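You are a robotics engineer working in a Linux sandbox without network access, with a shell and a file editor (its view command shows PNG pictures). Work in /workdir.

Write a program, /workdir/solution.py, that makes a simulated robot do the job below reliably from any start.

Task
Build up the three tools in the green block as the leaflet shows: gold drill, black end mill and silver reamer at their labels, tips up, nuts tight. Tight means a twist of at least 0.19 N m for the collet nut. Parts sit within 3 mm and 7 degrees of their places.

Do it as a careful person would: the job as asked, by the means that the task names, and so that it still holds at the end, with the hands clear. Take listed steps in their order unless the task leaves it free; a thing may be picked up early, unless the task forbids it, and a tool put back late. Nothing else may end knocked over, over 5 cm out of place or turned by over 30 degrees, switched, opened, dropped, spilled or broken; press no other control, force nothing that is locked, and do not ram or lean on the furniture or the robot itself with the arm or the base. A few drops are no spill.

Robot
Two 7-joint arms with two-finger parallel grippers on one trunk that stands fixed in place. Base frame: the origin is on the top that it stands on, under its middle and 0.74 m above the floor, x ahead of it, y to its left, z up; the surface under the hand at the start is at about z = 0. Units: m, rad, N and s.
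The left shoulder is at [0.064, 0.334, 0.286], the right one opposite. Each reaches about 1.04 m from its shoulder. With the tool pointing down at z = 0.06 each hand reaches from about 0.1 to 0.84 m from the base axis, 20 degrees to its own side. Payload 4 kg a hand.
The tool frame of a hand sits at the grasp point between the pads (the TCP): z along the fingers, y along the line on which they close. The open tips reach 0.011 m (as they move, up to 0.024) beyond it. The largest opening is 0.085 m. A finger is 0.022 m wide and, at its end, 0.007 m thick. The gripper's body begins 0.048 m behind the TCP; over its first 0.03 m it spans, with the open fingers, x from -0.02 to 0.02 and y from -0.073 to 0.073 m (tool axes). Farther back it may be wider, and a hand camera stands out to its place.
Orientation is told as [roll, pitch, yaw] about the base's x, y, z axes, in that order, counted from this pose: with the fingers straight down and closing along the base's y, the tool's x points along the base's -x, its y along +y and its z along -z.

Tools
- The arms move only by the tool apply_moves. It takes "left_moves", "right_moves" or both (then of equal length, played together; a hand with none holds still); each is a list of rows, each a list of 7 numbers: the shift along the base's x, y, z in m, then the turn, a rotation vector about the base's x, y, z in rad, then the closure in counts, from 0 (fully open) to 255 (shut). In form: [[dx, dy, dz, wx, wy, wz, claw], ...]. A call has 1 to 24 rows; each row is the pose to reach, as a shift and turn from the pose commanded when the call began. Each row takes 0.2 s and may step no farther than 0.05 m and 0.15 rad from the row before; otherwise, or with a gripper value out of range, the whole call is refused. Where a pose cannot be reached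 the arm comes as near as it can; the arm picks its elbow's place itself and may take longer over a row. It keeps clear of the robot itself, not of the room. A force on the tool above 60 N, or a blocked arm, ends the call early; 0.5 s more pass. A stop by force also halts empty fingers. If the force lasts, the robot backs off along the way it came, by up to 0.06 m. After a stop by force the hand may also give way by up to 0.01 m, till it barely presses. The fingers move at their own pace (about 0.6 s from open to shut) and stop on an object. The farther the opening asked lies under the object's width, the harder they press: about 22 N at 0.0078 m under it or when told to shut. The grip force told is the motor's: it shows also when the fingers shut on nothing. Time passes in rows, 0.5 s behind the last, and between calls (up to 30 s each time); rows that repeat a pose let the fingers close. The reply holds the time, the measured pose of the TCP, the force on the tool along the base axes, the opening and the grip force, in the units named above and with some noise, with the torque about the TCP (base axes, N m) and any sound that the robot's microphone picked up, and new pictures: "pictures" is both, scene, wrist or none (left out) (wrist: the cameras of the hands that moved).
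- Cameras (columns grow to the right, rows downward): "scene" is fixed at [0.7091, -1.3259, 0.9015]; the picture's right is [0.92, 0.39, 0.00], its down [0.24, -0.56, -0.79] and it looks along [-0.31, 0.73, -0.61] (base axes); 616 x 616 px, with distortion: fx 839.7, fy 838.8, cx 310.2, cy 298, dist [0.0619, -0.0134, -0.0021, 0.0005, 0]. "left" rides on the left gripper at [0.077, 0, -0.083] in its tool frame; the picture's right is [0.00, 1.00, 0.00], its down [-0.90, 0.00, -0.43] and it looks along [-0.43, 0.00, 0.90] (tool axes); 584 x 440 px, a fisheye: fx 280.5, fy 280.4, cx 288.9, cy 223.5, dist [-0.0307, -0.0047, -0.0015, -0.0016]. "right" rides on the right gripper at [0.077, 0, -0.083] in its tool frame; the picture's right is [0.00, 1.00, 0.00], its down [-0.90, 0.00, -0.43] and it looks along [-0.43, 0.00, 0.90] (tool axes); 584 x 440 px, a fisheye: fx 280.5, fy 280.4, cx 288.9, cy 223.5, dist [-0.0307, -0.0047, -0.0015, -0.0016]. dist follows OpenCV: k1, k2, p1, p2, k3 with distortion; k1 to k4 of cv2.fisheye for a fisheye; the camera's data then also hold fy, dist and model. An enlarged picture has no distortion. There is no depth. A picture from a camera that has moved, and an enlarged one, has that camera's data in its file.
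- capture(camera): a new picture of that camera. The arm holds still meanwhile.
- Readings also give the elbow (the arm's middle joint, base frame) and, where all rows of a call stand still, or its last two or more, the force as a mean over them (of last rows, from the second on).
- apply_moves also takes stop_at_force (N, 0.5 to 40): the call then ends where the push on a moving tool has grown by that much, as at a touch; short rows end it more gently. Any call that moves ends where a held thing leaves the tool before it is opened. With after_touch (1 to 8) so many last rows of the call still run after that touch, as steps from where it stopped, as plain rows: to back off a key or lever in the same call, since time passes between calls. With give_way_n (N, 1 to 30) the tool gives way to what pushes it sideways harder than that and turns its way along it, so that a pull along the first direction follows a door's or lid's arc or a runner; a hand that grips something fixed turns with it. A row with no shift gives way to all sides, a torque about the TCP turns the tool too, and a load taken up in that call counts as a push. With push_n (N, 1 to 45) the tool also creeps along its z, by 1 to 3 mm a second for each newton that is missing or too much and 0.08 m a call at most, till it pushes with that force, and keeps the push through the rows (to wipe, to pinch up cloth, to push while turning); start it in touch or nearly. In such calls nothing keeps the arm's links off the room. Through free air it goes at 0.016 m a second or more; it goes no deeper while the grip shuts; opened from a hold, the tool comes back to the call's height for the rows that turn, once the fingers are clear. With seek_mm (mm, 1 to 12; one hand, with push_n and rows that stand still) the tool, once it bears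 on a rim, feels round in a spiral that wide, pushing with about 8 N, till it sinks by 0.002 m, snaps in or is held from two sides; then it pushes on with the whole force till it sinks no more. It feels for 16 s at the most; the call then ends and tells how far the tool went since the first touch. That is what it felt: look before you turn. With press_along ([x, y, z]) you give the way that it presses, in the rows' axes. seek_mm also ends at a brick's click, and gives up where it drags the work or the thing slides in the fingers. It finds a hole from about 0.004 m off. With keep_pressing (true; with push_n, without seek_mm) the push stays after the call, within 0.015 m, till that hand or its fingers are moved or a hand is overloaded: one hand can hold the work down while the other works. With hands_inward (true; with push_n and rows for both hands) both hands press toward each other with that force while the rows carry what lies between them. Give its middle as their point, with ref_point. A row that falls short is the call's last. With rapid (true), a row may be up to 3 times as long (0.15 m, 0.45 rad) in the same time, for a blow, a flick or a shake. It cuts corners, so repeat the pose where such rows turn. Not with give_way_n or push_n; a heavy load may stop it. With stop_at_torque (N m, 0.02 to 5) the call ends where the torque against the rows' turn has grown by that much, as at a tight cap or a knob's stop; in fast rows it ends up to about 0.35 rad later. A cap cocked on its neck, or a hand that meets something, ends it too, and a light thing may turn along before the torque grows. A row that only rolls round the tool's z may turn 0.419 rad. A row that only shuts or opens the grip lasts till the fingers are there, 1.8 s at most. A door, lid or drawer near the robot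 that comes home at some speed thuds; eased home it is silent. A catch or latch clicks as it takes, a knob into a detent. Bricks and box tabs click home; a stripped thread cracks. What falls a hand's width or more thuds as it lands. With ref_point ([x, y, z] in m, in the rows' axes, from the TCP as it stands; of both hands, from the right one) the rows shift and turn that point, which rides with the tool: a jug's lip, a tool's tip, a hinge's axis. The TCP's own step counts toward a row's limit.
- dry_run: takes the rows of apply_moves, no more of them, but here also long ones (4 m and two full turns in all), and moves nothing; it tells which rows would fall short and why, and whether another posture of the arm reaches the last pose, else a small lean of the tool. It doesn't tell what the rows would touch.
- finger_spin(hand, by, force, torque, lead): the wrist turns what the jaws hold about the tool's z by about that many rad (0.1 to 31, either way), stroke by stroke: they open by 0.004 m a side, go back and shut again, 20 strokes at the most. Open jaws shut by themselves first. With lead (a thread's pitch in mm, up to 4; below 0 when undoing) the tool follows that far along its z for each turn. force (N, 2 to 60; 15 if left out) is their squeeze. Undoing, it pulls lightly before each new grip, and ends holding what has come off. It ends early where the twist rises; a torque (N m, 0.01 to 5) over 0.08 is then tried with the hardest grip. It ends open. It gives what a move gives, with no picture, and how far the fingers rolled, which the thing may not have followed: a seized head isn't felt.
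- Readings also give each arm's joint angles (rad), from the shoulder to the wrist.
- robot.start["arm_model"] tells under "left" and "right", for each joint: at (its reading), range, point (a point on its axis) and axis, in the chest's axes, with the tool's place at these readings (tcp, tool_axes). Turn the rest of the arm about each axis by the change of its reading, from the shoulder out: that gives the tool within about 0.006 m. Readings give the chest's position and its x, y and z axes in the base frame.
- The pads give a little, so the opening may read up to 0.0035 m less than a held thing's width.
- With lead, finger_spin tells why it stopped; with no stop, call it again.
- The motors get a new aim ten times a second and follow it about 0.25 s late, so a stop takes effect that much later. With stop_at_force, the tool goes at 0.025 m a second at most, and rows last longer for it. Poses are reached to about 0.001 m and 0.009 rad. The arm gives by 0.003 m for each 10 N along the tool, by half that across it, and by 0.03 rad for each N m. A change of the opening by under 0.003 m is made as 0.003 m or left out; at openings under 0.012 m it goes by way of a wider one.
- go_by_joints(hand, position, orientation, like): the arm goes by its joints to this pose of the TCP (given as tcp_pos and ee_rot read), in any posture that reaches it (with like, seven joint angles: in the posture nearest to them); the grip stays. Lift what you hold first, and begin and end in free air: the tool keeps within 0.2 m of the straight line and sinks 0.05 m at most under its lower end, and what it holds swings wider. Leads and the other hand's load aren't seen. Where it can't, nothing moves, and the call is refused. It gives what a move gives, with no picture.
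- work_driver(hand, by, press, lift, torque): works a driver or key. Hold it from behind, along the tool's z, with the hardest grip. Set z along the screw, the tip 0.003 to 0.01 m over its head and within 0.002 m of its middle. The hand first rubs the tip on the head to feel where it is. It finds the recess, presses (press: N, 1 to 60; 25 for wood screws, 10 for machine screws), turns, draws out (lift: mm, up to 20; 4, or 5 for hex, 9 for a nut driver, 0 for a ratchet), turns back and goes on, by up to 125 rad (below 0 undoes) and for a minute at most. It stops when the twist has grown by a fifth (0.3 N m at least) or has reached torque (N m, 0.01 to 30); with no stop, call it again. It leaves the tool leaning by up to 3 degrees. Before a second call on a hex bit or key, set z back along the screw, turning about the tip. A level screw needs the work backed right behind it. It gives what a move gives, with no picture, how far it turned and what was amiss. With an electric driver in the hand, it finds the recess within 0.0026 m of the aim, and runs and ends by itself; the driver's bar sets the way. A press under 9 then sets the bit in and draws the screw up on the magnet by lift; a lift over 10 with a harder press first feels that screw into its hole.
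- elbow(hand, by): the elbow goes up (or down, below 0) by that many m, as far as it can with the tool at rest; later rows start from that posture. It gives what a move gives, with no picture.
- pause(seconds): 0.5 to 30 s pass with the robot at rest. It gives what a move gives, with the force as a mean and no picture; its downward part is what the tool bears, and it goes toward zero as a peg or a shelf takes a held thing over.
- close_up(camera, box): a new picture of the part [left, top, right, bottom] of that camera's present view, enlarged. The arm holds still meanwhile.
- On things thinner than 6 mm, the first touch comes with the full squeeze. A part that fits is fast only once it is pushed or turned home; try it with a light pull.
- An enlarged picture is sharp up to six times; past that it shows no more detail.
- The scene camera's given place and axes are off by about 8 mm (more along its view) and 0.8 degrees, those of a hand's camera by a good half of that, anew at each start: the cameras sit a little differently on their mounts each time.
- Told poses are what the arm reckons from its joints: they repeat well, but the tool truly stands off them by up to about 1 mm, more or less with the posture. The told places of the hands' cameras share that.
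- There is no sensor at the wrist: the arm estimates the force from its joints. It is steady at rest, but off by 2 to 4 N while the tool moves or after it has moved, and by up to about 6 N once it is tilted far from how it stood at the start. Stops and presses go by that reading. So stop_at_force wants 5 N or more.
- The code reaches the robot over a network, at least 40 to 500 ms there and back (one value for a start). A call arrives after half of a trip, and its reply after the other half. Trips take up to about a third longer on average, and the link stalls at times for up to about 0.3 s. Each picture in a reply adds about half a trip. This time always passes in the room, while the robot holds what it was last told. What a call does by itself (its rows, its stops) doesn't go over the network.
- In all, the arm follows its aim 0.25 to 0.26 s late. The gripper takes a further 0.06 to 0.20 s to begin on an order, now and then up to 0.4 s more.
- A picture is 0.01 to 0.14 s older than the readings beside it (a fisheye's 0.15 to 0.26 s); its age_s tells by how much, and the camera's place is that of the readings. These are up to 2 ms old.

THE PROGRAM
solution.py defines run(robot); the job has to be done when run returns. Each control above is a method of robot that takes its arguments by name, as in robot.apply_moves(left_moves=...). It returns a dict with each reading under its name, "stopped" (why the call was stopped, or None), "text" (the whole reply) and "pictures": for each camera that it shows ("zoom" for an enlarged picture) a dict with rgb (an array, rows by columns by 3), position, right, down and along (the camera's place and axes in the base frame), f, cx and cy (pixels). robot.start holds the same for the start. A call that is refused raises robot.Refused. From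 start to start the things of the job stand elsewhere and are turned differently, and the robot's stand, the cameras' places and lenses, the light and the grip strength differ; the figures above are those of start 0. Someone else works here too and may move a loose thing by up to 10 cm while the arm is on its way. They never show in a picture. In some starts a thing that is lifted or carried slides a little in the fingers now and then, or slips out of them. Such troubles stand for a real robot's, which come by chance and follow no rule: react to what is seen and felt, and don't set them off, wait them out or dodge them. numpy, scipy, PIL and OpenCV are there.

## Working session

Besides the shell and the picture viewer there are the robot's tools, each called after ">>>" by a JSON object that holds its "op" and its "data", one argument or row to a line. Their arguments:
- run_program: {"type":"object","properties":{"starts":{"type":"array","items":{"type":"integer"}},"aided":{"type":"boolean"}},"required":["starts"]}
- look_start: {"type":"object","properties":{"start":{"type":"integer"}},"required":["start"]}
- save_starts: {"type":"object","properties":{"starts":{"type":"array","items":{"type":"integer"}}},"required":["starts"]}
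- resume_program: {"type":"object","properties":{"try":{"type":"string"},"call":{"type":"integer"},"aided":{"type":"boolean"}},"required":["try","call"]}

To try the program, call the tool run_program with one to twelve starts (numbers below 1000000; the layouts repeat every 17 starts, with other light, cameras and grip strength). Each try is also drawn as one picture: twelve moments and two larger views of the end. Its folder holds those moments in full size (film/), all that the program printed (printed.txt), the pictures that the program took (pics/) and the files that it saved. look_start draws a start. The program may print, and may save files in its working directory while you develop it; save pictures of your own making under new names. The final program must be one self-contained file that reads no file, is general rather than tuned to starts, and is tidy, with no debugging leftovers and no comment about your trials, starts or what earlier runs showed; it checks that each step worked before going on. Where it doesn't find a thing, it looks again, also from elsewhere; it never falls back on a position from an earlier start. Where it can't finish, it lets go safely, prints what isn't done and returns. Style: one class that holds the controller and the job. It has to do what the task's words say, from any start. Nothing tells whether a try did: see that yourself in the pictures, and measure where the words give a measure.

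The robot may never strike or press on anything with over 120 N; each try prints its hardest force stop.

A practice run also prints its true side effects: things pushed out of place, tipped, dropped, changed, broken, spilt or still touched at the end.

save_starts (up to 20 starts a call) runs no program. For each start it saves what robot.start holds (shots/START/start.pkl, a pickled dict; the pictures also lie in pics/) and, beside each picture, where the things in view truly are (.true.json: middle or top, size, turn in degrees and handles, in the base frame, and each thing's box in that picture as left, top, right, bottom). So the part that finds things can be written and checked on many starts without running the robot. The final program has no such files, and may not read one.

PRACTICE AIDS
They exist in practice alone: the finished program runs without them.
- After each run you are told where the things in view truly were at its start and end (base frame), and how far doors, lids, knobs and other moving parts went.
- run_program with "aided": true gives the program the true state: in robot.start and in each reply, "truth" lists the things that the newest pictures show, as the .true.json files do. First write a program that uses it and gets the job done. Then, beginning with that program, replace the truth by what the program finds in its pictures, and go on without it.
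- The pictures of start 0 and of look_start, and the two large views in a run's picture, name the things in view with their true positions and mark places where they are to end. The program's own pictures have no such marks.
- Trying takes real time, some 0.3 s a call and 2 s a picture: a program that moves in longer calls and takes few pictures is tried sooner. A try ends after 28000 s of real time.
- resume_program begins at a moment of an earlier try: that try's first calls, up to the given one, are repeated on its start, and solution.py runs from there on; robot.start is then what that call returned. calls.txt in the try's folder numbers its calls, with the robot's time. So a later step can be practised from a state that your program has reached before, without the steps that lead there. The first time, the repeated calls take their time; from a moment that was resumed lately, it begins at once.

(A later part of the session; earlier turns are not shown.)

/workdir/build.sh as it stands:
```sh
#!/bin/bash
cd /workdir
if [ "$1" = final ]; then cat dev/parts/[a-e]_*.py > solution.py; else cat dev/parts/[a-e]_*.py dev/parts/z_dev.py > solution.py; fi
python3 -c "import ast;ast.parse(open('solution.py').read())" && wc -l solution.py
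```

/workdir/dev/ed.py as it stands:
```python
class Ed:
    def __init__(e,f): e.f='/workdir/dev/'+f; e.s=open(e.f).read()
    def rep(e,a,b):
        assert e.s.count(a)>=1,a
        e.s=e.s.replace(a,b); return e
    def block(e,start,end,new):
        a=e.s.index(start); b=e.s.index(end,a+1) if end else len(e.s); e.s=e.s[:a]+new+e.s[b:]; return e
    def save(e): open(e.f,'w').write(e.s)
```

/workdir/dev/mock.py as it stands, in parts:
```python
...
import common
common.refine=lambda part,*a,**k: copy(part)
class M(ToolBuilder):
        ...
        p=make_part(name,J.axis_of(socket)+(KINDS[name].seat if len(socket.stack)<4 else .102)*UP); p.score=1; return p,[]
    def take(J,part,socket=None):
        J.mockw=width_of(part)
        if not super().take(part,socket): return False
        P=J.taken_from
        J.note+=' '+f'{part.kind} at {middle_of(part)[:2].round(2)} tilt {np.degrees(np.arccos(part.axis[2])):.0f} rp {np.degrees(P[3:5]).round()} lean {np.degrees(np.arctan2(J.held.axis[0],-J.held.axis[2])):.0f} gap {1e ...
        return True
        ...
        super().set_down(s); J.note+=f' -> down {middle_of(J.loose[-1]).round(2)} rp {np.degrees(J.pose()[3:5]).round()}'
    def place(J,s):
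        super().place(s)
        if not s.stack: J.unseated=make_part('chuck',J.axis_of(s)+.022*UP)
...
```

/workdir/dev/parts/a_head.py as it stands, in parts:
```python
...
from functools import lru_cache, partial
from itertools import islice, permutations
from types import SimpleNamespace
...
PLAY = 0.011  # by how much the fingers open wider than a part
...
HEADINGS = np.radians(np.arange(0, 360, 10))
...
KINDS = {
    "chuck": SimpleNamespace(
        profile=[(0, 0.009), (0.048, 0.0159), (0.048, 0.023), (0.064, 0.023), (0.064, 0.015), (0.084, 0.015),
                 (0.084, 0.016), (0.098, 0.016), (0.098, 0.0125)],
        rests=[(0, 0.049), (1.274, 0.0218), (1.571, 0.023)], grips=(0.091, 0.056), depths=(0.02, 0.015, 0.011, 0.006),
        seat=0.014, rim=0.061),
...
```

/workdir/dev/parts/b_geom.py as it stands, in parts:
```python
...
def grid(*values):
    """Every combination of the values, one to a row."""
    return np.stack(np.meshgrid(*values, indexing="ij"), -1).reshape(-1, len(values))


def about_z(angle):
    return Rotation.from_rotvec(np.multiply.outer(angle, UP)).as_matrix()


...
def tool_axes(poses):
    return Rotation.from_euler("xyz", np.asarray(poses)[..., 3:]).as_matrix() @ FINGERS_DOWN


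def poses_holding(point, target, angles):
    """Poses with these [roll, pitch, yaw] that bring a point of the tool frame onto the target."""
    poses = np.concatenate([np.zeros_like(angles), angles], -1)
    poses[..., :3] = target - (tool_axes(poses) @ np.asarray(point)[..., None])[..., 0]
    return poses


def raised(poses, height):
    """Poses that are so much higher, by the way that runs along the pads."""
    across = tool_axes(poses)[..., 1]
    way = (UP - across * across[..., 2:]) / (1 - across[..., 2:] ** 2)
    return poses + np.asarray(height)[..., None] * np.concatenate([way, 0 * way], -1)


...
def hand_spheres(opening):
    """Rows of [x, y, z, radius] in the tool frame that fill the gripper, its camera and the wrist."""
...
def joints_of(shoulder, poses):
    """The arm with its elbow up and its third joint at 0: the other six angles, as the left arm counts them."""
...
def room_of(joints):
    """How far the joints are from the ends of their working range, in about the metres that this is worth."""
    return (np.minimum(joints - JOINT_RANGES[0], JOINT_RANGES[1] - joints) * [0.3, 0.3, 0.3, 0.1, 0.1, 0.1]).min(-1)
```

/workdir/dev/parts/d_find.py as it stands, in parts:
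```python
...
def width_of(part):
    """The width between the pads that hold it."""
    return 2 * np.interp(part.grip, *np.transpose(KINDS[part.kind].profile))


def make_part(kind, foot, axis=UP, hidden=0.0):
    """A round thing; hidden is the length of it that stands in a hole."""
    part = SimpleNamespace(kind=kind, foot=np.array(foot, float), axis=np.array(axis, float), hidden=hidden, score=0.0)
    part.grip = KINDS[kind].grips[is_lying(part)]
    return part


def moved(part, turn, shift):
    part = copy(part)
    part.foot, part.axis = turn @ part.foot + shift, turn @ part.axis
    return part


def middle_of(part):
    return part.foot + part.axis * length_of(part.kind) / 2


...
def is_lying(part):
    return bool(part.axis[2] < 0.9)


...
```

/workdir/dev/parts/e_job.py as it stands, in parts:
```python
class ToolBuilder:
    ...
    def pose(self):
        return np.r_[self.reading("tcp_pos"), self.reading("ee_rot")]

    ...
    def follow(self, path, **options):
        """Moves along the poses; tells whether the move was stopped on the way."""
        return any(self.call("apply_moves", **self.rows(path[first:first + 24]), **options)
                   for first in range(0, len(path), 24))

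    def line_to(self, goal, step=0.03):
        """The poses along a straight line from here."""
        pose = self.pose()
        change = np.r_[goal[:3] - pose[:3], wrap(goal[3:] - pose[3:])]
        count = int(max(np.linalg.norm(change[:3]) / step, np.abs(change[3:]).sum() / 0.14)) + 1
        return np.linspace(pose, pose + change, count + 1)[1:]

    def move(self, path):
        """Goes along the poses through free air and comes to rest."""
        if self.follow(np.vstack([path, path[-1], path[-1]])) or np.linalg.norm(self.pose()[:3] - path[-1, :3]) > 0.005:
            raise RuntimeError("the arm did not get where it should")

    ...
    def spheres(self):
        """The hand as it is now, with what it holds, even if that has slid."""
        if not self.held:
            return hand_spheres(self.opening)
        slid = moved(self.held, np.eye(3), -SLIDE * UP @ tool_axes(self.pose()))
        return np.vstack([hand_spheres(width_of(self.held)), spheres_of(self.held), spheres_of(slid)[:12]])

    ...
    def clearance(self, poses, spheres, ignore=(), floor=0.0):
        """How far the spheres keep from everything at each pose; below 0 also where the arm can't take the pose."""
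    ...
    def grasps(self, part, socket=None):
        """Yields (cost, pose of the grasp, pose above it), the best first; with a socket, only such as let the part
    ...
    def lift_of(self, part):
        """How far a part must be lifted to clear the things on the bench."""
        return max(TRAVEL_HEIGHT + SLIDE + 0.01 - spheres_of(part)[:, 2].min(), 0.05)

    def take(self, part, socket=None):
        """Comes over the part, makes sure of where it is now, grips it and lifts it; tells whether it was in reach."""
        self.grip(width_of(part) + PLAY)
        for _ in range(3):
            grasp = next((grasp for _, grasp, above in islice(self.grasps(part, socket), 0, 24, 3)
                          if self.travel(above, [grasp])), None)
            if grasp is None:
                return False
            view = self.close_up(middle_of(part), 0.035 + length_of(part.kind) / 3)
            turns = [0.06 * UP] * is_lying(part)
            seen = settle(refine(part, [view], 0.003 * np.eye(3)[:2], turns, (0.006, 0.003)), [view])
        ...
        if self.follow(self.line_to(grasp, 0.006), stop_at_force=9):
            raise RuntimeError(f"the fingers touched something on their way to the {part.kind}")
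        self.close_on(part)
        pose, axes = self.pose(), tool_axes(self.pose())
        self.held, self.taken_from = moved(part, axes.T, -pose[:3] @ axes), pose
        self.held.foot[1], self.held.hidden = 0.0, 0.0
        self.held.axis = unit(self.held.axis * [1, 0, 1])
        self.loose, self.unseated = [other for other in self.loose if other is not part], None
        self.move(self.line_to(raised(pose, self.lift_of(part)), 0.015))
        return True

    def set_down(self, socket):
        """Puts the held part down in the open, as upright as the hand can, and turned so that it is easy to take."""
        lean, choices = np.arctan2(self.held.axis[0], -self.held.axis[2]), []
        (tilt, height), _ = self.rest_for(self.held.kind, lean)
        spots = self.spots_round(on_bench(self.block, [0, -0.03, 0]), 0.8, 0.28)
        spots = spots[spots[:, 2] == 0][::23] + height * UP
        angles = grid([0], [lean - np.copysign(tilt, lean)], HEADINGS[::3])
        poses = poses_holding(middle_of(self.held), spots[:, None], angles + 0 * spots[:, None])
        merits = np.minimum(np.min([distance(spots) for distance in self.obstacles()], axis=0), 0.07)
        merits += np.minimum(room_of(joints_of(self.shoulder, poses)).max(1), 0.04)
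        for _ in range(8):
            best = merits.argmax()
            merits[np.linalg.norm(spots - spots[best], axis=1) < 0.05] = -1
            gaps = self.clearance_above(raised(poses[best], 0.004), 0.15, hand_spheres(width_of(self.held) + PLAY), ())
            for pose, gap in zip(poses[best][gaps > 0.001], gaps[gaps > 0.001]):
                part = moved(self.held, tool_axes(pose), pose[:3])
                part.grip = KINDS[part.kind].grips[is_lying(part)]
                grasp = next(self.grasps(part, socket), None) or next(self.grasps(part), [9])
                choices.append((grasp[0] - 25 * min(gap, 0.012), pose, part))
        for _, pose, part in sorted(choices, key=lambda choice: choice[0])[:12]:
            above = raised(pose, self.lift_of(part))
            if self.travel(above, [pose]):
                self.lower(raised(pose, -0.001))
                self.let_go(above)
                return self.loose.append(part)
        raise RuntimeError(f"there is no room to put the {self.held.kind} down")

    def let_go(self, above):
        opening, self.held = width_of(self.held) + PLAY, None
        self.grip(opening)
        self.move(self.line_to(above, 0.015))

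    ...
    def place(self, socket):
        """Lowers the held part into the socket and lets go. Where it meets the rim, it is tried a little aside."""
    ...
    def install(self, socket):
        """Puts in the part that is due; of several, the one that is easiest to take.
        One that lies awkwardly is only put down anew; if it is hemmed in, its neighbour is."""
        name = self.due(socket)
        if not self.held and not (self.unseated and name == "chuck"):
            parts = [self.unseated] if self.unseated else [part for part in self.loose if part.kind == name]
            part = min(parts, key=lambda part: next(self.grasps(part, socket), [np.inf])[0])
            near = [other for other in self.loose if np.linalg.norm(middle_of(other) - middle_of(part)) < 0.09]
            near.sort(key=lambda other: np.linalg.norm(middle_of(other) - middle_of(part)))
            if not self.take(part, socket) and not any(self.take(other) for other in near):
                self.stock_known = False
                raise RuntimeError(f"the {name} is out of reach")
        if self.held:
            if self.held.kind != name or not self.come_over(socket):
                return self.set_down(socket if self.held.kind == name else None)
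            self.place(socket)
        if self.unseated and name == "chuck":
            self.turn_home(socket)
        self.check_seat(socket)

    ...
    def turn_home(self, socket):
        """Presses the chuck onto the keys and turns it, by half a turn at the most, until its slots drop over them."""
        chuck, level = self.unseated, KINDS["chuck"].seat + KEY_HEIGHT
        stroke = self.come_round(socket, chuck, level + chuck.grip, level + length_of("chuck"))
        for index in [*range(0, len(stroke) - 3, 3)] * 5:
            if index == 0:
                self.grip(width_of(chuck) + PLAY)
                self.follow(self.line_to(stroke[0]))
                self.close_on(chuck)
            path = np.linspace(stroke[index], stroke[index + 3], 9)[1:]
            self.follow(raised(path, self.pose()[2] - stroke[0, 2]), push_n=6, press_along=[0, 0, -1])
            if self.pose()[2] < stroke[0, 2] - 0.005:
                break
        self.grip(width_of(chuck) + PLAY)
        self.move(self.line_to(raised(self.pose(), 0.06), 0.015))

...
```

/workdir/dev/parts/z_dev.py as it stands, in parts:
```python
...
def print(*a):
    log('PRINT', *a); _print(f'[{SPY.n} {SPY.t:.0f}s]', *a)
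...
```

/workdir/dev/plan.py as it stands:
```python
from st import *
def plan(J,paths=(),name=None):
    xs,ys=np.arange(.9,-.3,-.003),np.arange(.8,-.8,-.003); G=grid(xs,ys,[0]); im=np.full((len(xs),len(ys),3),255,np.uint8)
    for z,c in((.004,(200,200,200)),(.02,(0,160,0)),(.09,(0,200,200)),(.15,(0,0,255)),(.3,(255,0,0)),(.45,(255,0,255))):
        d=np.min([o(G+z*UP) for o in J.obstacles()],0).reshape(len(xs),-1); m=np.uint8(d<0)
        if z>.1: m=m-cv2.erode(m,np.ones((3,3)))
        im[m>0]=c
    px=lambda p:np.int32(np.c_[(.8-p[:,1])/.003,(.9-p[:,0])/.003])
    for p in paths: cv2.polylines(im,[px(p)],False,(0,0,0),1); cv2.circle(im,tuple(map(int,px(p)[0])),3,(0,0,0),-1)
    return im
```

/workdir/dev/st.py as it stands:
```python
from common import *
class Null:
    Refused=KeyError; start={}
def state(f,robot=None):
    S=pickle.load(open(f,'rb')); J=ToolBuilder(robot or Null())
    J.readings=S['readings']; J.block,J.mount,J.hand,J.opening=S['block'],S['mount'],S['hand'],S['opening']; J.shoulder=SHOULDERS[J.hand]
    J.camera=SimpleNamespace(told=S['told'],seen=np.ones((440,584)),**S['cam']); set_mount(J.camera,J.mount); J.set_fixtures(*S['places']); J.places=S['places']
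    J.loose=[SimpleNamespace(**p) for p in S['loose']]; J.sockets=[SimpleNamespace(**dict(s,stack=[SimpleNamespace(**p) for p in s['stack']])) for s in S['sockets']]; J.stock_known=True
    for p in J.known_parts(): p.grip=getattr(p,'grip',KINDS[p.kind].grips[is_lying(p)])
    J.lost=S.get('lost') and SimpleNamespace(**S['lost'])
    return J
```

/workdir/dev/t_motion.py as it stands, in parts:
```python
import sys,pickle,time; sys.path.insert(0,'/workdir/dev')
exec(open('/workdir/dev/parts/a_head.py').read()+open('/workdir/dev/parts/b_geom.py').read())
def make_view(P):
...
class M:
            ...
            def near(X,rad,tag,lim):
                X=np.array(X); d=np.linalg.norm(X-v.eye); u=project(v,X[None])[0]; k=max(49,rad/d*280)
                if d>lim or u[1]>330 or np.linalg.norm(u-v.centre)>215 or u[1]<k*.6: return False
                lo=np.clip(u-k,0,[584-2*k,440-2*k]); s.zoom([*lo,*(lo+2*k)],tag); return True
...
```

```bash
cd /workdir/dev; python3 - <<'E'
from ed import Ed
e=Ed('parts/e_job.py')
e.rep("for index in [*range(0, len(stroke) - 3, 3)] * 5:","for index in islice(cycle(range(0, len(stroke) - 3, 3)), 10):")
e.rep('''        angles = grid([0], [lean - np.copysign(tilt, lean)], HEADINGS[::3])
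        poses = poses_holding(middle_of(self.held), spots[:, None], angles + 0 * spots[:, None])
''','''        angles = grid([0], [lean - np.copysign(tilt, lean)], HEADINGS[::3])
        poses = np.array([poses_holding(middle_of(self.held), spot, angles) for spot in spots])
''')
e.rep("merits += np.minimum(room_of(joints_of(self.shoulder, poses)).max(1), 0.04)","merits += [min(room_of(joints_of(self.shoulder, each)).max(), 0.04) for each in poses]")
e.save()
Ed('parts/a_head.py').rep("import islice,","import cycle, islice,").save()
E
cd ..; ./build.sh; cd dev; (python3 mock.py 4 9 3 5 2 1 > /tmp/o1 2>&1 &  python3 mock.py 10 16 7 6 12 13 > /tmp/o2 2>&1; wait); cat /tmp/o1 /tmp/o2 | grep -E "==|FAIL|down|total|Error|line|tilt [1-9]|stroke lean -?[1-9]|n [0-9] |n 10|out of" | cut -c1-220
```

```text
1490 solution.py
== start 4 right
  +0.00  chuck at [ 0.19 -0.11] tilt 0 rp [-0. 10.] lean 10 gap 45.3  drop -0.0 room 0.021 stroke lean -10 n 22 [sim 79 cpu 1.0]
  -0.10  chuck at [ 0.37 -0.25] tilt 0 rp [ -0. -10.] lean -10 gap 19.3  drop -0.0 room 0.001 stroke lean -20 n 16 [sim 76 cpu 0.5]
  +0.10  collet at [ 0.17 -0.38] tilt 0 rp [ -0. -30.] lean -30 gap 1.8 -> down [ 0.57 -0.5   0.02] rp [  0. -30.]  [sim 38 cpu 3.4]
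  +0.10 FAIL chuck the chuck is out of reach  
  -0.10  collet at [ 0.57 -0.5 ] tilt 0 rp [-0. 10.] lean 10 gap 19.9  drop 6.1 room 0.011 [sim 32 cpu 0.7]
  +0.00   stroke lean -10 n 22 [sim 45 cpu 0.1]
  -0.10   stroke lean -20 n 16 [sim 40 cpu 0.1]
  +0.10   stroke lean 0 n 22 [sim 34 cpu 0.2]
  total sim 609 calls 242 gos 42
== start 9 right
  +0.00  chuck at [ 0.16 -0.33] tilt 0 rp [ -0. -30.] lean -30 gap 30.8  drop -0.0 room 0.080 stroke lean 0 n 22 [sim 76 cpu 0.8]
  -0.10  chuck at [ 0.24 -0.06] tilt 73 rp [-20. -21.] lean 50 gap 1.1 -> down [ 0.62 -0.47  0.05] rp [ 0. 50.]  [sim 39 cpu 6.6]
  -0.10  chuck at [ 0.62 -0.47] tilt 0 rp [0. 0.] lean 0 gap 41.2  drop -0.0 room 0.001 stroke lean 0 n 22 [sim 81 cpu 0.7]
  +0.10  chuck at [ 0.4  -0.21] tilt 73 rp [10. 22.] lean -50 gap 2.5 -> down [ 0.44 -0.59  0.05] rp [  0. -50.]  [sim 39 cpu 9.0]
  +0.10  chuck at [ 0.44 -0.59] tilt 0 rp [-0.  0.] lean -0 gap 55.8  drop -0.0 room 0.041 stroke lean 0 n 22 [sim 79 cpu 0.7]
  +0.00  collet at [ 0.66 -0.52] tilt 0 rp [-0.  0.] lean 0 gap 21.5  drop 4.5 room 0.041 [sim 36 cpu 0.9]
  -0.10  collet at [ 0.36 -0.56] tilt 0 rp [-0.  0.] lean 0 gap 21.5  drop 4.5 room 0.016 [sim 32 cpu 0.8]
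  +0.00  mill at [ 0.55 -0.36] tilt 0 rp [-0.  0.] lean 0 gap 18.2  drop 0.0 room 0.052 [sim 29 cpu 0.4]
  -0.10  drill at [ 0.5  -0.41] tilt 0 rp [-0.  0.] lean 0 gap 19.1  drop 0.0 room 0.029 [sim 28 cpu 0.4]
  +0.00  nut at [ 0.59 -0.4 ] tilt 0 rp [-0.  0.] lean 0 gap 4.9  drop 0.0 room 0.039 [sim 34 cpu 0.9]
  +0.00   stroke lean 0 n 22 [sim 34 cpu 0.2]
  -0.10   stroke lean 0 n 22 [sim 34 cpu 0.2]
  +0.10  nut at [ 0.49 -0.5 ] tilt 0 rp [0. 0.] lean 0 gap 4.9  drop 0.0 room 0.051 [sim 36 cpu 0.7]
  +0.10   stroke lean 0 n 22 [sim 34 cpu 0.2]
  total sim 704 calls 279 gos 47
== start 3 left
  +0.00  chuck at [0.45 0.24] tilt 0 rp [0. 0.] lean 0 gap 38.4  drop -0.0 room 0.026 stroke lean 0 n 22 [sim 76 cpu 1.2]
  -0.10  chuck at [0.25 0.52] tilt 0 rp [0. 0.] lean 0 gap 72.4  drop -0.0 room 0.041 stroke lean 0 n 22 [sim 78 cpu 1.2]
  +0.10  chuck at [0.24 0.37] tilt 0 rp [ -0. -10.] lean -10 gap 45.0  drop -0.0 room 0.023 stroke lean 0 n 16 [sim 74 cpu 0.8]
  +0.00   stroke lean 0 n 22 [sim 34 cpu 0.2]
  -0.10  nut at [0.06 0.08] tilt 0 rp [-0.  0.] lean 0 gap 4.9  drop 0.0 room 0.050 [sim 43 cpu 1.6]
  -0.10   stroke lean 0 n 22 [sim 34 cpu 0.2]
  +0.10   stroke lean 0 n 16 [sim 32 cpu 0.1]
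  total sim 656 calls 269 gos 55
== start 5 right
  +0.00  chuck at [ 0.2 -0.1] tilt 0 rp [-0. -0.] lean -0 gap 29.1  drop -0.0 room 0.027 stroke lean 0 n 22 [sim 79 cpu 1.3]
  -0.10  chuck at [ 0.25 -0.43] tilt 0 rp [ -0. -10.] lean -10 gap 69.6  drop -0.0 room 0.044 stroke lean 0 n 22 [sim 78 cpu 1.0]
  +0.10  chuck at [ 0.37 -0.18] tilt 0 rp [ -0. -10.] lean -10 gap 22.5  drop -0.0 room 0.060 stroke lean 0 n 22 [sim 75 cpu 0.4]
  +0.00  collet at [ 0.41 -0.23] tilt 0 rp [0. 0.] lean 0 gap 21.2  drop 4.5 room 0.041 [sim 31 cpu 0.7]
  -0.10  collet at [ 0.34 -0.38] tilt 0 rp [-0.  0.] lean 0 gap 1.6  drop 4.5 room 0.016 [sim 32 cpu 0.4]
  +0.10  collet at [ 0.32 -0.16] tilt 82 rp [-10.  -2.] lean 80 gap 1.3 -> down [ 0.36 -0.51  0.01] rp [ 0. -3.]  [sim 37 cpu 18.3]
  +0.10  collet at [ 0.36 -0.51] tilt 83 rp [  0. -43.] lean 40 gap 2.6  drop 7.0 room 0.020 [sim 36 cpu 1.2]
  +0.00  mill at [ 0.6  -0.43] tilt 0 rp [0. 0.] lean 0 gap 26.2  drop 0.0 room 0.040 [sim 32 cpu 0.7]
  -0.10  drill at [ 0.53 -0.46] tilt 0 rp [0. 0.] lean 0 gap 27.5  drop 0.0 room 0.029 [sim 28 cpu 0.5]
  +0.10  reamer at [ 0.47 -0.5 ] tilt 0 rp [0. 0.] lean 0 gap 26.3  drop 0.0 room 0.048 [sim 31 cpu 0.6]
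  +0.00  nut at [ 0.5  -0.55] tilt 0 rp [0. 0.] lean 0 gap 4.9  drop 0.0 room 0.039 [sim 34 cpu 1.3]
  +0.00   stroke lean 0 n 22 [sim 34 cpu 0.2]
  -0.10   stroke lean 0 n 22 [sim 34 cpu 0.2]
  +0.10  nut at [ 0.56 -0.51] tilt 0 rp [0. 0.] lean 0 gap 4.9  drop 0.0 room 0.051 [sim 36 cpu 0.8]
  +0.10   stroke lean 0 n 22 [sim 34 cpu 0.3]
  total sim 665 calls 266 gos 45
== start 2 right
  +0.00  chuck at [ 0.25 -0.12] tilt 0 rp [-0. -0.] lean -0 gap 33.3  drop -0.0 room 0.037 stroke lean 0 n 22 [sim 79 cpu 1.9]
  -0.10  chuck at [ 0.24 -0.4 ] tilt 0 rp [ -0. -10.] lean -10 gap 61.8  drop -0.0 room 0.053 stroke lean 0 n 22 [sim 75 cpu 1.5]
  +0.10  chuck at [ 0.12 -0.27] tilt 0 rp [ -0. -30.] lean -30 gap 21.6  drop -0.0 room 0.068 stroke lean 0 n 22 [sim 78 cpu 1.1]
  +0.10  collet at [ 0.38 -0.22] tilt 0 rp [-0.  0.] lean 0 gap 14.3  drop 4.5 room 0.056 [sim 32 cpu 0.8]
  +0.00   stroke lean 0 n 22 [sim 34 cpu 0.3]
  -0.10   stroke lean 0 n 22 [sim 34 cpu 0.2]
  +0.10  nut at [ 0.61 -0.62] tilt 0 rp [0. 0.] lean 0 gap 4.9  drop 0.0 room 0.055 [sim 36 cpu 0.8]
  +0.10   stroke lean 0 n 22 [sim 34 cpu 0.3]
  total sim 624 calls 255 gos 41
== start 1 right
  +0.00  chuck at [ 0.24 -0.04] tilt 0 rp [-0. -0.] lean -0 gap 32.6  drop -0.0 room 0.027 stroke lean 0 n 22 [sim 81 cpu 2.3]
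  -0.10  chuck at [ 0.15 -0.2 ] tilt 0 rp [ -0. -20.] lean -20 gap 12.4  drop -0.0 room 0.050 stroke lean 0 n 22 [sim 75 cpu 1.2]
  +0.10  chuck at [ 0.38 -0.17] tilt 0 rp [  0. -30.] lean -30 gap 32.9  drop -0.0 room 0.085 stroke lean 0 n 22 [sim 75 cpu 0.6]
  +0.00   stroke lean 0 n 22 [sim 34 cpu 0.2]
  -0.10   stroke lean 0 n 22 [sim 34 cpu 0.2]
  +0.10  nut at [ 0.52 -0.58] tilt 0 rp [0. 0.] lean 0 gap 4.9  drop 0.0 room 0.051 [sim 36 cpu 0.9]
  +0.10   stroke lean 0 n 22 [sim 34 cpu 0.3]
  total sim 621 calls 254 gos 40
== start 10 right
  +0.00  chuck at [ 0.33 -0.12] tilt 0 rp [ 0. -0.] lean -0 gap 31.4  drop -0.0 room 0.026 stroke lean 0 n 22 [sim 76 cpu 1.0]
  -0.10  chuck at [ 0.15 -0.31] tilt 0 rp [ -0. -30.] lean -30 gap 17.0  drop -0.0 room 0.043 stroke lean 0 n 22 [sim 75 cpu 0.8]
  +0.10  chuck at [ 0.11 -0.18] tilt 73 rp [-10. -17.] lean -90 gap 2.3 -> down [ 0.5  -0.62  0.02] rp [ -0. -17.]  [sim 38 cpu 2.6]
  +0.10  chuck at [ 0.5  -0.62] tilt 73 rp [  0. -23.] lean 50 gap 3.4 -> down [0.09 0.09 0.05] rp [ 0. 50.]  [sim 42 cpu 7.7]
  +0.10  chuck at [0.09 0.09] tilt 0 rp [ 0. -0.] lean -0 gap 13.1  drop -0.0 room 0.041 stroke lean 0 n 22 [sim 81 cpu 0.9]
  +0.00  collet at [ 0.44 -0.68] tilt 0 rp [-0.  0.] lean 0 gap 21.5  drop 4.5 room 0.040 [sim 31 cpu 1.0]
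  -0.10  collet at [ 0.4 -0.2] tilt 0 rp [0. 0.] lean 0 gap 21.5  drop 4.5 room 0.015 [sim 30 cpu 0.7]
  +0.00  mill at [ 0.56 -0.44] tilt 0 rp [-0.  0.] lean 0 gap 20.3  drop 0.0 room 0.052 [sim 29 cpu 0.4]
  -0.10  drill at [ 0.49 -0.47] tilt 0 rp [-0.  0.] lean 0 gap 20.0  drop 0.0 room 0.028 [sim 28 cpu 0.4]
  +0.10  reamer at [ 0.43 -0.49] tilt 0 rp [-0.  0.] lean 0 gap 18.7  drop 0.0 room 0.060 [sim 31 cpu 0.4]
  +0.00  nut at [ 0.58 -0.5 ] tilt 0 rp [-0.  0.] lean 0 gap 4.9  drop 0.0 room 0.038 [sim 34 cpu 0.9]
  +0.00   stroke lean 0 n 22 [sim 34 cpu 0.2]
  -0.10   stroke lean 0 n 22 [sim 34 cpu 0.2]
  +0.10  nut at [ 0.44 -0.55] tilt 0 rp [0. 0.] lean 0 gap 4.9  drop -0.0 room 0.051 [sim 36 cpu 0.7]
  +0.10   stroke lean 0 n 22 [sim 34 cpu 0.2]
  total sim 698 calls 276 gos 46
== start 16 left
  +0.00  chuck at [0.41 0.5 ] tilt 0 rp [0. 0.] lean 0 gap 22.2  drop -0.0 room 0.020 stroke lean 0 n 22 [sim 76 cpu 1.3]
  -0.10  chuck at [0.27 0.57] tilt 0 rp [0. 0.] lean 0 gap 55.8  drop -0.0 room 0.042 stroke lean 0 n 22 [sim 75 cpu 1.2]
  +0.10  chuck at [0.19 0.44] tilt 0 rp [ -0. -20.] lean -20 gap 70.0  drop -0.0 room 0.045 stroke lean -10 n 16 [sim 74 cpu 0.8]
  -0.10  collet at [0.21 0.53] tilt 0 rp [-0.  0.] lean 0 gap 21.5  drop 4.5 room 0.053 [sim 30 cpu 0.7]
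  +0.10  collet at [0.32 0.23] tilt 82 rp [-0.  2.] lean -80 gap 5.3 -> down [0.46 0.74 0.01] rp [0. 3.]  [sim 37 cpu 17.2]
  +0.10  collet at [0.46 0.74] tilt 83 rp [-0. 43.] lean -40 gap 2.6  drop 7.0 room 0.052 [sim 41 cpu 1.1]
  +0.00   stroke lean 0 n 22 [sim 34 cpu 0.2]
  -0.10   stroke lean 0 n 22 [sim 34 cpu 0.2]
  +0.10   stroke lean -10 n 16 [sim 40 cpu 0.1]
  total sim 700 calls 278 gos 57
== start 7 left
  +0.00  chuck at [0.59 0.36] tilt 0 rp [0. 0.] lean 0 gap 56.3  drop -0.0 room 0.026 stroke lean 0 n 22 [sim 76 cpu 1.3]
  -0.10  chuck at [0.25 0.43] tilt 0 rp [ -0. -10.] lean -10 gap 39.8  drop -0.0 room 0.060 stroke lean 0 n 22 [sim 75 cpu 1.4]
  +0.10  chuck at [0.22 0.35] tilt 0 rp [ -0. -20.] lean -20 gap 35.8  drop -0.0 room 0.049 stroke lean 0 n 22 [sim 75 cpu 0.8]
  +0.00  collet at [ 0.18 -0.02] tilt 0 rp [-0.  0.] lean 0 gap 20.5  drop 4.5 room 0.040 [sim 36 cpu 1.2]
  +0.00  nut at [0.1  0.04] tilt 0 rp [-0.  0.] lean 0 gap 4.5  drop -0.0 room 0.038 [sim 39 cpu 1.2]
  +0.00   stroke lean 0 n 22 [sim 34 cpu 0.2]
  -0.10  nut at [0.05 0.09] tilt 0 rp [-0.  0.] lean 0 gap 8.9  drop 0.0 room 0.051 [sim 43 cpu 1.0]
  -0.10   stroke lean 0 n 22 [sim 34 cpu 0.2]
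  +0.10   stroke lean 0 n 22 [sim 34 cpu 0.2]
  total sim 679 calls 277 gos 63
== start 6 right
  +0.00  chuck at [ 0.24 -0.07] tilt 0 rp [-0. -0.] lean -0 gap 35.0  drop -0.0 room 0.027 stroke lean 0 n 22 [sim 81 cpu 1.4]
  -0.10  chuck at [0.11 0.04] tilt 0 rp [0. 0.] lean 0 gap 15.6  drop -0.0 room 0.001 stroke lean 0 n 22 [sim 78 cpu 0.9]
  +0.10  chuck at [ 0.16 -0.36] tilt 0 rp [ -0. -30.] lean -30 gap 33.0  drop -0.0 room 0.076 stroke lean 0 n 22 [sim 75 cpu 0.9]
  +0.00  collet at [ 0.42 -0.66] tilt 0 rp [-0.  0.] lean 0 gap 21.5  drop 4.5 room 0.041 [sim 31 cpu 0.9]
  +0.00   stroke lean 0 n 22 [sim 34 cpu 0.2]
  -0.10   stroke lean 0 n 22 [sim 34 cpu 0.2]
  +0.10  nut at [ 0.65 -0.44] tilt 0 rp [0. 0.] lean 0 gap 4.9  drop 0.0 room 0.051 [sim 36 cpu 0.9]
  +0.10   stroke lean 0 n 22 [sim 34 cpu 0.3]
  total sim 619 calls 253 gos 39
== start 12 right
  +0.00  chuck at [ 0.32 -0.19] tilt 0 rp [ 0. -0.] lean -0 gap 17.6  drop -0.0 room 0.027 stroke lean 0 n 22 [sim 79 cpu 1.7]
  -0.10  chuck at [ 0.16 -0.37] tilt 0 rp [ -0. -30.] lean -30 gap 40.1  drop -0.0 room 0.043 stroke lean 0 n 22 [sim 75 cpu 1.4]
  +0.10  chuck at [ 0.14 -0.28] tilt 0 rp [ -0. -30.] lean -30 gap 15.7  drop -0.0 room 0.076 stroke lean 0 n 22 [sim 75 cpu 1.1]
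  +0.00  collet at [ 0.42 -0.22] tilt 0 rp [0. 0.] lean 0 gap 19.0  drop 4.5 room 0.041 [sim 31 cpu 1.2]
  -0.10  collet at [ 0.28 -0.54] tilt 0 rp [0. 0.] lean 0 gap 21.5  drop 4.5 room 0.016 [sim 32 cpu 1.3]
  +0.00  mill at [ 0.51 -0.43] tilt 0 rp [-0.  0.] lean 0 gap 26.0  drop 0.0 room 0.053 [sim 29 cpu 0.6]
  +0.00   stroke lean 0 n 22 [sim 34 cpu 0.2]
  -0.10   stroke lean 0 n 22 [sim 34 cpu 0.2]
  +0.10  nut at [ 0.55 -0.52] tilt 0 rp [0. 0.] lean 0 gap 4.9  drop 0.0 room 0.051 [sim 36 cpu 0.8]
  +0.10   stroke lean 0 n 22 [sim 34 cpu 0.3]
  total sim 622 calls 254 gos 40
== start 13 right
  +0.00  chuck at [ 0.28 -0.47] tilt 0 rp [ 0. -0.] lean -0 gap 72.4  drop -0.0 room 0.026 stroke lean 0 n 22 [sim 76 cpu 1.4]
  -0.10  chuck at [ 0.37 -0.22] tilt 0 rp [ -0. -10.] lean -10 gap 24.1  drop -0.0 room 0.023 stroke lean 0 n 22 [sim 80 cpu 1.1]
  +0.10  chuck at [ 0.1  -0.24] tilt 0 rp [ -0. -30.] lean -30 gap 28.7  drop -0.0 room 0.076 stroke lean 0 n 22 [sim 80 cpu 2.1]
  +0.00  collet at [ 0.53 -0.31] tilt 0 rp [-0.  0.] lean 0 gap 21.5  drop 4.5 room 0.040 [sim 31 cpu 1.2]
  -0.10  collet at [ 0.62 -0.55] tilt 0 rp [-0.  0.] lean 0 gap 19.8  drop 4.5 room 0.015 [sim 37 cpu 2.8]
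  +0.10  collet at [ 0.5  -0.36] tilt 0 rp [-0.  0.] lean 0 gap 21.5  drop 4.5 room 0.052 [sim 35 cpu 0.8]
  +0.00  mill at [ 0.52 -0.46] tilt 0 rp [-0.  0.] lean 0 gap 19.8  drop 0.0 room 0.052 [sim 29 cpu 0.6]
  -0.10  drill at [ 0.47 -0.52] tilt 0 rp [-0.  0.] lean 0 gap 19.8  drop 0.0 room 0.028 [sim 33 cpu 1.0]
  +0.10  reamer at [ 0.42 -0.57] tilt 0 rp [-0.  0.] lean 0 gap 20.6  drop 0.0 room 0.060 [sim 31 cpu 0.9]
  +0.00  nut at [ 0.52 -0.55] tilt 0 rp [-0.  0.] lean 0 gap 4.9  drop -0.0 room 0.038 [sim 34 cpu 1.3]
  +0.00   stroke lean 0 n 22 [sim 34 cpu 0.2]
  -0.10   stroke lean 0 n 22 [sim 36 cpu 0.3]
  +0.10  nut at [ 0.56 -0.5 ] tilt 0 rp [0. 0.] lean 0 gap 4.9  drop 0.0 room 0.047 [sim 36 cpu 0.9]
  +0.10   stroke lean 0 n 22 [sim 34 cpu 0.3]
  total sim 647 calls 264 gos 50
```

```bash
cd /workdir/dev; cat > q6.py <<'E'
from plan import *
J=state('../runs/024_start4/state_0115.pkl')
ch=[p for p in J.loose if p.kind=='chuck'][0]; print(ch.foot,ch.axis)
for rem in (0,1):
  if rem: J.loose=[p for p in J.loose if p is ch or np.linalg.norm(p.foot-ch.foot)>.1]
  for g in (.006,.012,.02,.03,.056,.091):
    ch.grip=g; G=list(islice(J.grasps(ch),200)); sp=hand_spheres(width_of(ch)+PLAY)
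    print(rem,g,len(G),[(round(c,2),np.degrees(p[3:]).round().tolist(),round(1e3*J.clearance(p[None],sp,[ch])[0],1)) for c,p,a in G[:3]])
Image.fromarray(plan(J)[150:300,300:480]).resize((720,600),0).save('/tmp/a.png')
E
python3 q6.py
```

```text
[ 0.1788 -0.3207  0.023 ] [-0.7067 -0.7075 -0.0002]
0 0.006 2 [(np.float64(2.16), [30.0, -0.0, 45.0], np.float64(2.3)), (np.float64(2.27), [30.0, -0.0, 45.0], np.float64(3.4))]
0 0.012 2 [(np.float64(2.16), [30.0, -0.0, 45.0], np.float64(2.9)), (np.float64(2.18), [30.0, -0.0, 45.0], np.float64(7.3))]
0 0.02 0 []
0 0.03 0 []
0 0.056 0 []
0 0.091 0 []
1 0.006 2 [(np.float64(2.16), [30.0, -0.0, 45.0], np.float64(2.3)), (np.float64(2.27), [30.0, -0.0, 45.0], np.float64(3.4))]
1 0.012 2 [(np.float64(2.16), [30.0, -0.0, 45.0], np.float64(2.9)), (np.float64(2.18), [30.0, -0.0, 45.0], np.float64(7.3))]
1 0.02 1 [(np.float64(2.21), [30.0, -0.0, 45.0], np.float64(6.8))]
1 0.03 1 [(np.float64(2.3), [30.0, 9.0, 50.0], np.float64(4.8))]
1 0.056 0 []
1 0.091 0 []
```

```bash
cd /workdir/dev; python3 - <<'E'
from ed import Ed
e=Ed('parts/e_job.py')
e.rep('''    def take(self, part, socket=None):
        """Comes over the part, makes sure of where it is now, grips it and lifts it; tells whether it was in reach."""
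''','''    def take_hold(self, part, socket=None):
        """Comes over the part, makes sure of where it is now, and grips it; tells whether it was in reach."""
''')
e.rep('''        self.move(self.line_to(raised(pose, self.lift_of(part)), 0.015))
        return True
''','''        return True

    def take(self, part, socket=None):
        if self.take_hold(part, socket):
            self.move(self.line_to(raised(self.pose(), self.lift_of(part)), 0.015))
        return bool(self.held)

    def drag_out(self, chuck):
        """Pulls a lying chuck that can't be lifted where it is into the open, by its foot; tells whether it could."""
        chuck.grip = 0.012
        try:
            if not self.take_hold(chuck):
                return False
        finally:
            chuck.grip = KINDS["chuck"].grips[1]
        ways = np.pad(about_z(HEADINGS)[:, :, 0], ((0, 0), (0, 3)))
        gaps = [self.clearance(self.pose() + far * ways, self.spheres(), floor=-1) for far in np.linspace(0.01, 0.1, 7)]
        way = ways[np.argmax(10 * np.minimum(np.min(gaps, axis=0), 0.002) + gaps[-1])]
        self.follow(self.line_to(self.pose() + 0.1 * way, 0.005), stop_at_force=9)
        dragged = moved(self.held, tool_axes(self.pose()), self.pose()[:3])
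        self.loose.append(make_part("chuck", dragged.foot, dragged.axis))
        self.let_go(raised(self.pose(), 0.11))
        return True
''')
e.rep('''            if not self.take(part, socket) and not any(self.take(other) for other in near):
                self.stock_known = False
                raise RuntimeError(f"the {name} is out of reach")
''','''            if not self.take(part, socket) and not self.take(part):
                if name == "chuck" and is_lying(part) and self.drag_out(part):
                    return
                if not any(self.take(other) for other in near[1:]):
                    self.stock_known = False
                    raise RuntimeError(f"the {name} is out of reach")
''')
e.rep('''        merits += [min(room_of(joints_of(self.shoulder, each)).max(), 0.04) for each in poses]
''','''        merits += [min(room_of(joints_of(self.shoulder, each)).max(), 0.04) for each in poses]
        merits -= 0.06 * np.linalg.norm((spots - self.block)[:, :2], axis=1)
''')
e.rep('''            best = merits.argmax()
''','''            best, merit = merits.argmax(), merits.max()
''')
e.rep("choices.append((grasp[0] - 25 * min(gap, 0.012), pose, part))","choices.append((grasp[0] - 25 * min(gap, 0.012) - 10 * merit, pose, part))")
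e.save()
e=Ed('mock.py')
e.rep("    def take(J,part,socket=None):","    def take_hold(J,part,socket=None):").rep("super().take(part,socket)","super().take_hold(part,socket)")
e.rep("    def place(J,s):","    def drag_out(J,c):\n        r=super().drag_out(c); J.note+=f' -> drag {r} {middle_of(J.loose[-1]).round(2)}'; return r\n    def place(J,s):").save()
E
cd ..; ./build.sh; cd dev; (python3 mock.py 4 9 > /tmp/o1 2>&1 &  python3 mock.py 10 16 5 > /tmp/o2 2>&1; wait); cat /tmp/o1 /tmp/o2 | grep -E "==|FAIL|down|drag|Error|line|tilt [1-9]|out of" | cut -c1-220
```

```text
1515 solution.py
== start 4 right
  +0.10  chuck at [ 0.15 -0.35] tilt 90 rp [30.  0.] lean 90 gap 2.9 -> drag True [ 0.1  -0.44  0.02]  [sim 30 cpu 0.2]
  +0.10 FAIL chuck the chuck is no longer where it was  
== start 9 right
  -0.10  chuck at [ 0.24 -0.06] tilt 73 rp [-20. -21.] lean 50 gap 1.1 -> down [ 0.51 -0.61  0.05] rp [ 0. 50.]  [sim 39 cpu 8.6]
  +0.10  chuck at [ 0.4  -0.21] tilt 73 rp [10. 22.] lean -50 gap 2.5 -> down [ 0.36 -0.17  0.05] rp [  0. -50.]  [sim 41 cpu 13.0]
== start 10 right
  +0.10  chuck at [ 0.11 -0.18] tilt 73 rp [-10. -17.] lean -90 gap 2.3 -> down [ 0.28 -0.44  0.02] rp [  0. -17.]  [sim 38 cpu 3.4]
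  +0.10  chuck at [ 0.28 -0.44] tilt 73 rp [  0. -43.] lean 30 gap 3.7 -> down [ 0.49 -0.31  0.05] rp [ 0. 30.]  [sim 42 cpu 14.1]
== start 16 left
  +0.10  collet at [0.32 0.23] tilt 82 rp [-0.  2.] lean -80 gap 5.3 -> down [0.62 0.56 0.01] rp [-0.  3.]  [sim 37 cpu 20.6]
  +0.10  collet at [0.62 0.56] tilt 83 rp [-0. 43.] lean -40 gap 2.6  drop 7.0 room 0.052 [sim 36 cpu 1.4]
== start 5 right
  +0.10  collet at [ 0.32 -0.16] tilt 82 rp [-10.  -2.] lean 80 gap 1.3 -> down [ 0.38 -0.56  0.01] rp [ 0. -3.]  [sim 37 cpu 23.1]
  +0.10  collet at [ 0.38 -0.56] tilt 83 rp [  0. -43.] lean 40 gap 2.6  drop 7.0 room 0.017 [sim 38 cpu 1.1]
```

```bash
cd /workdir; sed -i 's/common.refine=lambda part,\*a,\*\*k: copy(part)/common.refine=lambda part,*a,**k: SimpleNamespace(**dict(vars(part),score=1))/' dev/mock.py; grep -c REFUSED runs/024_start5/log.txt; sed -n 63,66p runs/024_start5/calls.txt; cat > dev/cfg.py <<'E'
KEEP=1
STATE='/workdir/runs/024_start5/state_0065.pkl'
UNTIL=lambda J: sum(len(s.stack) for s in J.sockets)>=3
LIMIT=500
E
./build.sh
```

```text
0
63 143.2 s go_by_joints
64 148.8 s go_by_joints
65 149.2 s close_up
66 152.2 s apply_moves
1515 solution.py
```

>>> {"op": "resume_program", "data": {
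  "try": "024_start5",
  "call": 65,
  "aided": true
}}

```text
start 5: the program ran to its end; ended at 387 s after 98 calls; force stops 0; side effects: none; picture: runs/025_start5/film.png
truly, at the start (base frame, m): collet chuck middle [0.195, -0.097, 0.049], turned 126.0 degrees; collet middle [0.41, -0.232, 0.018], turned 123.0 degrees; twist drill middle [0.534, -0.463, 0.044], turned -62.0 degrees; collet chuck middle [0.252, -0.426, 0.049], turned -8.0 degrees; collet middle [0.32, -0.157, 0.011], turned 175.0 degrees; end mill middle [0.598, -0.429, 0.041], turned -62.0 degrees; collet chuck middle [0.374, -0.178, 0.049], turned -47.0 degrees; collet middle [0.335, -0.384, 0.026], turned -20.0 degrees; reamer middle [0.47, -0.497, 0.046], turned -62.0 degrees; collet nut middle [0.497, -0.548, 0.035], turned -62.0 degrees; collet nut middle [0.561, -0.514, 0.035], turned -62.0 degrees; collet nut middle [0.625, -0.481, 0.035], turned -62.0 degrees; leaflet middle [0.439, 0.003, 0.133], turned -47.0 degrees; collet stand middle [0.534, -0.463, 0.012], turned -62.0 degrees
truly, at the end (base frame, m): collet chuck middle [0.297, -0.269, 0.063], turned -46.0 degrees; collet middle [0.41, -0.232, 0.018], turned 123.0 degrees; twist drill middle [0.534, -0.463, 0.044], turned -62.0 degrees; collet chuck middle [0.23, -0.201, 0.063], turned -46.0 degrees; collet middle [0.32, -0.157, 0.011], turned 175.0 degrees; end mill middle [0.598, -0.429, 0.041], turned -62.0 degrees; collet chuck middle [0.364, -0.336, 0.063], turned 135.0 degrees; collet middle [0.335, -0.384, 0.026], turned -20.0 degrees; reamer middle [0.47, -0.497, 0.046], turned -62.0 degrees; collet nut middle [0.497, -0.548, 0.035], turned -62.0 degrees; collet nut middle [0.561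, -0.514, 0.035], turned -62.0 degrees; collet nut middle [0.625, -0.481, 0.035], turned -62.0 degrees; collet stand middle [0.534, -0.463, 0.012], turned -62.0 degrees; leaflet middle [0.439, 0.003, 0.133], turned -47.0 degrees; blue holder stand middle [0.071, -0.099, 0.028], turned -45.0 degrees
[160 382s] The three tools are built and their nuts are tight.
[163 387s] real 360 pics 12 MB 149
```

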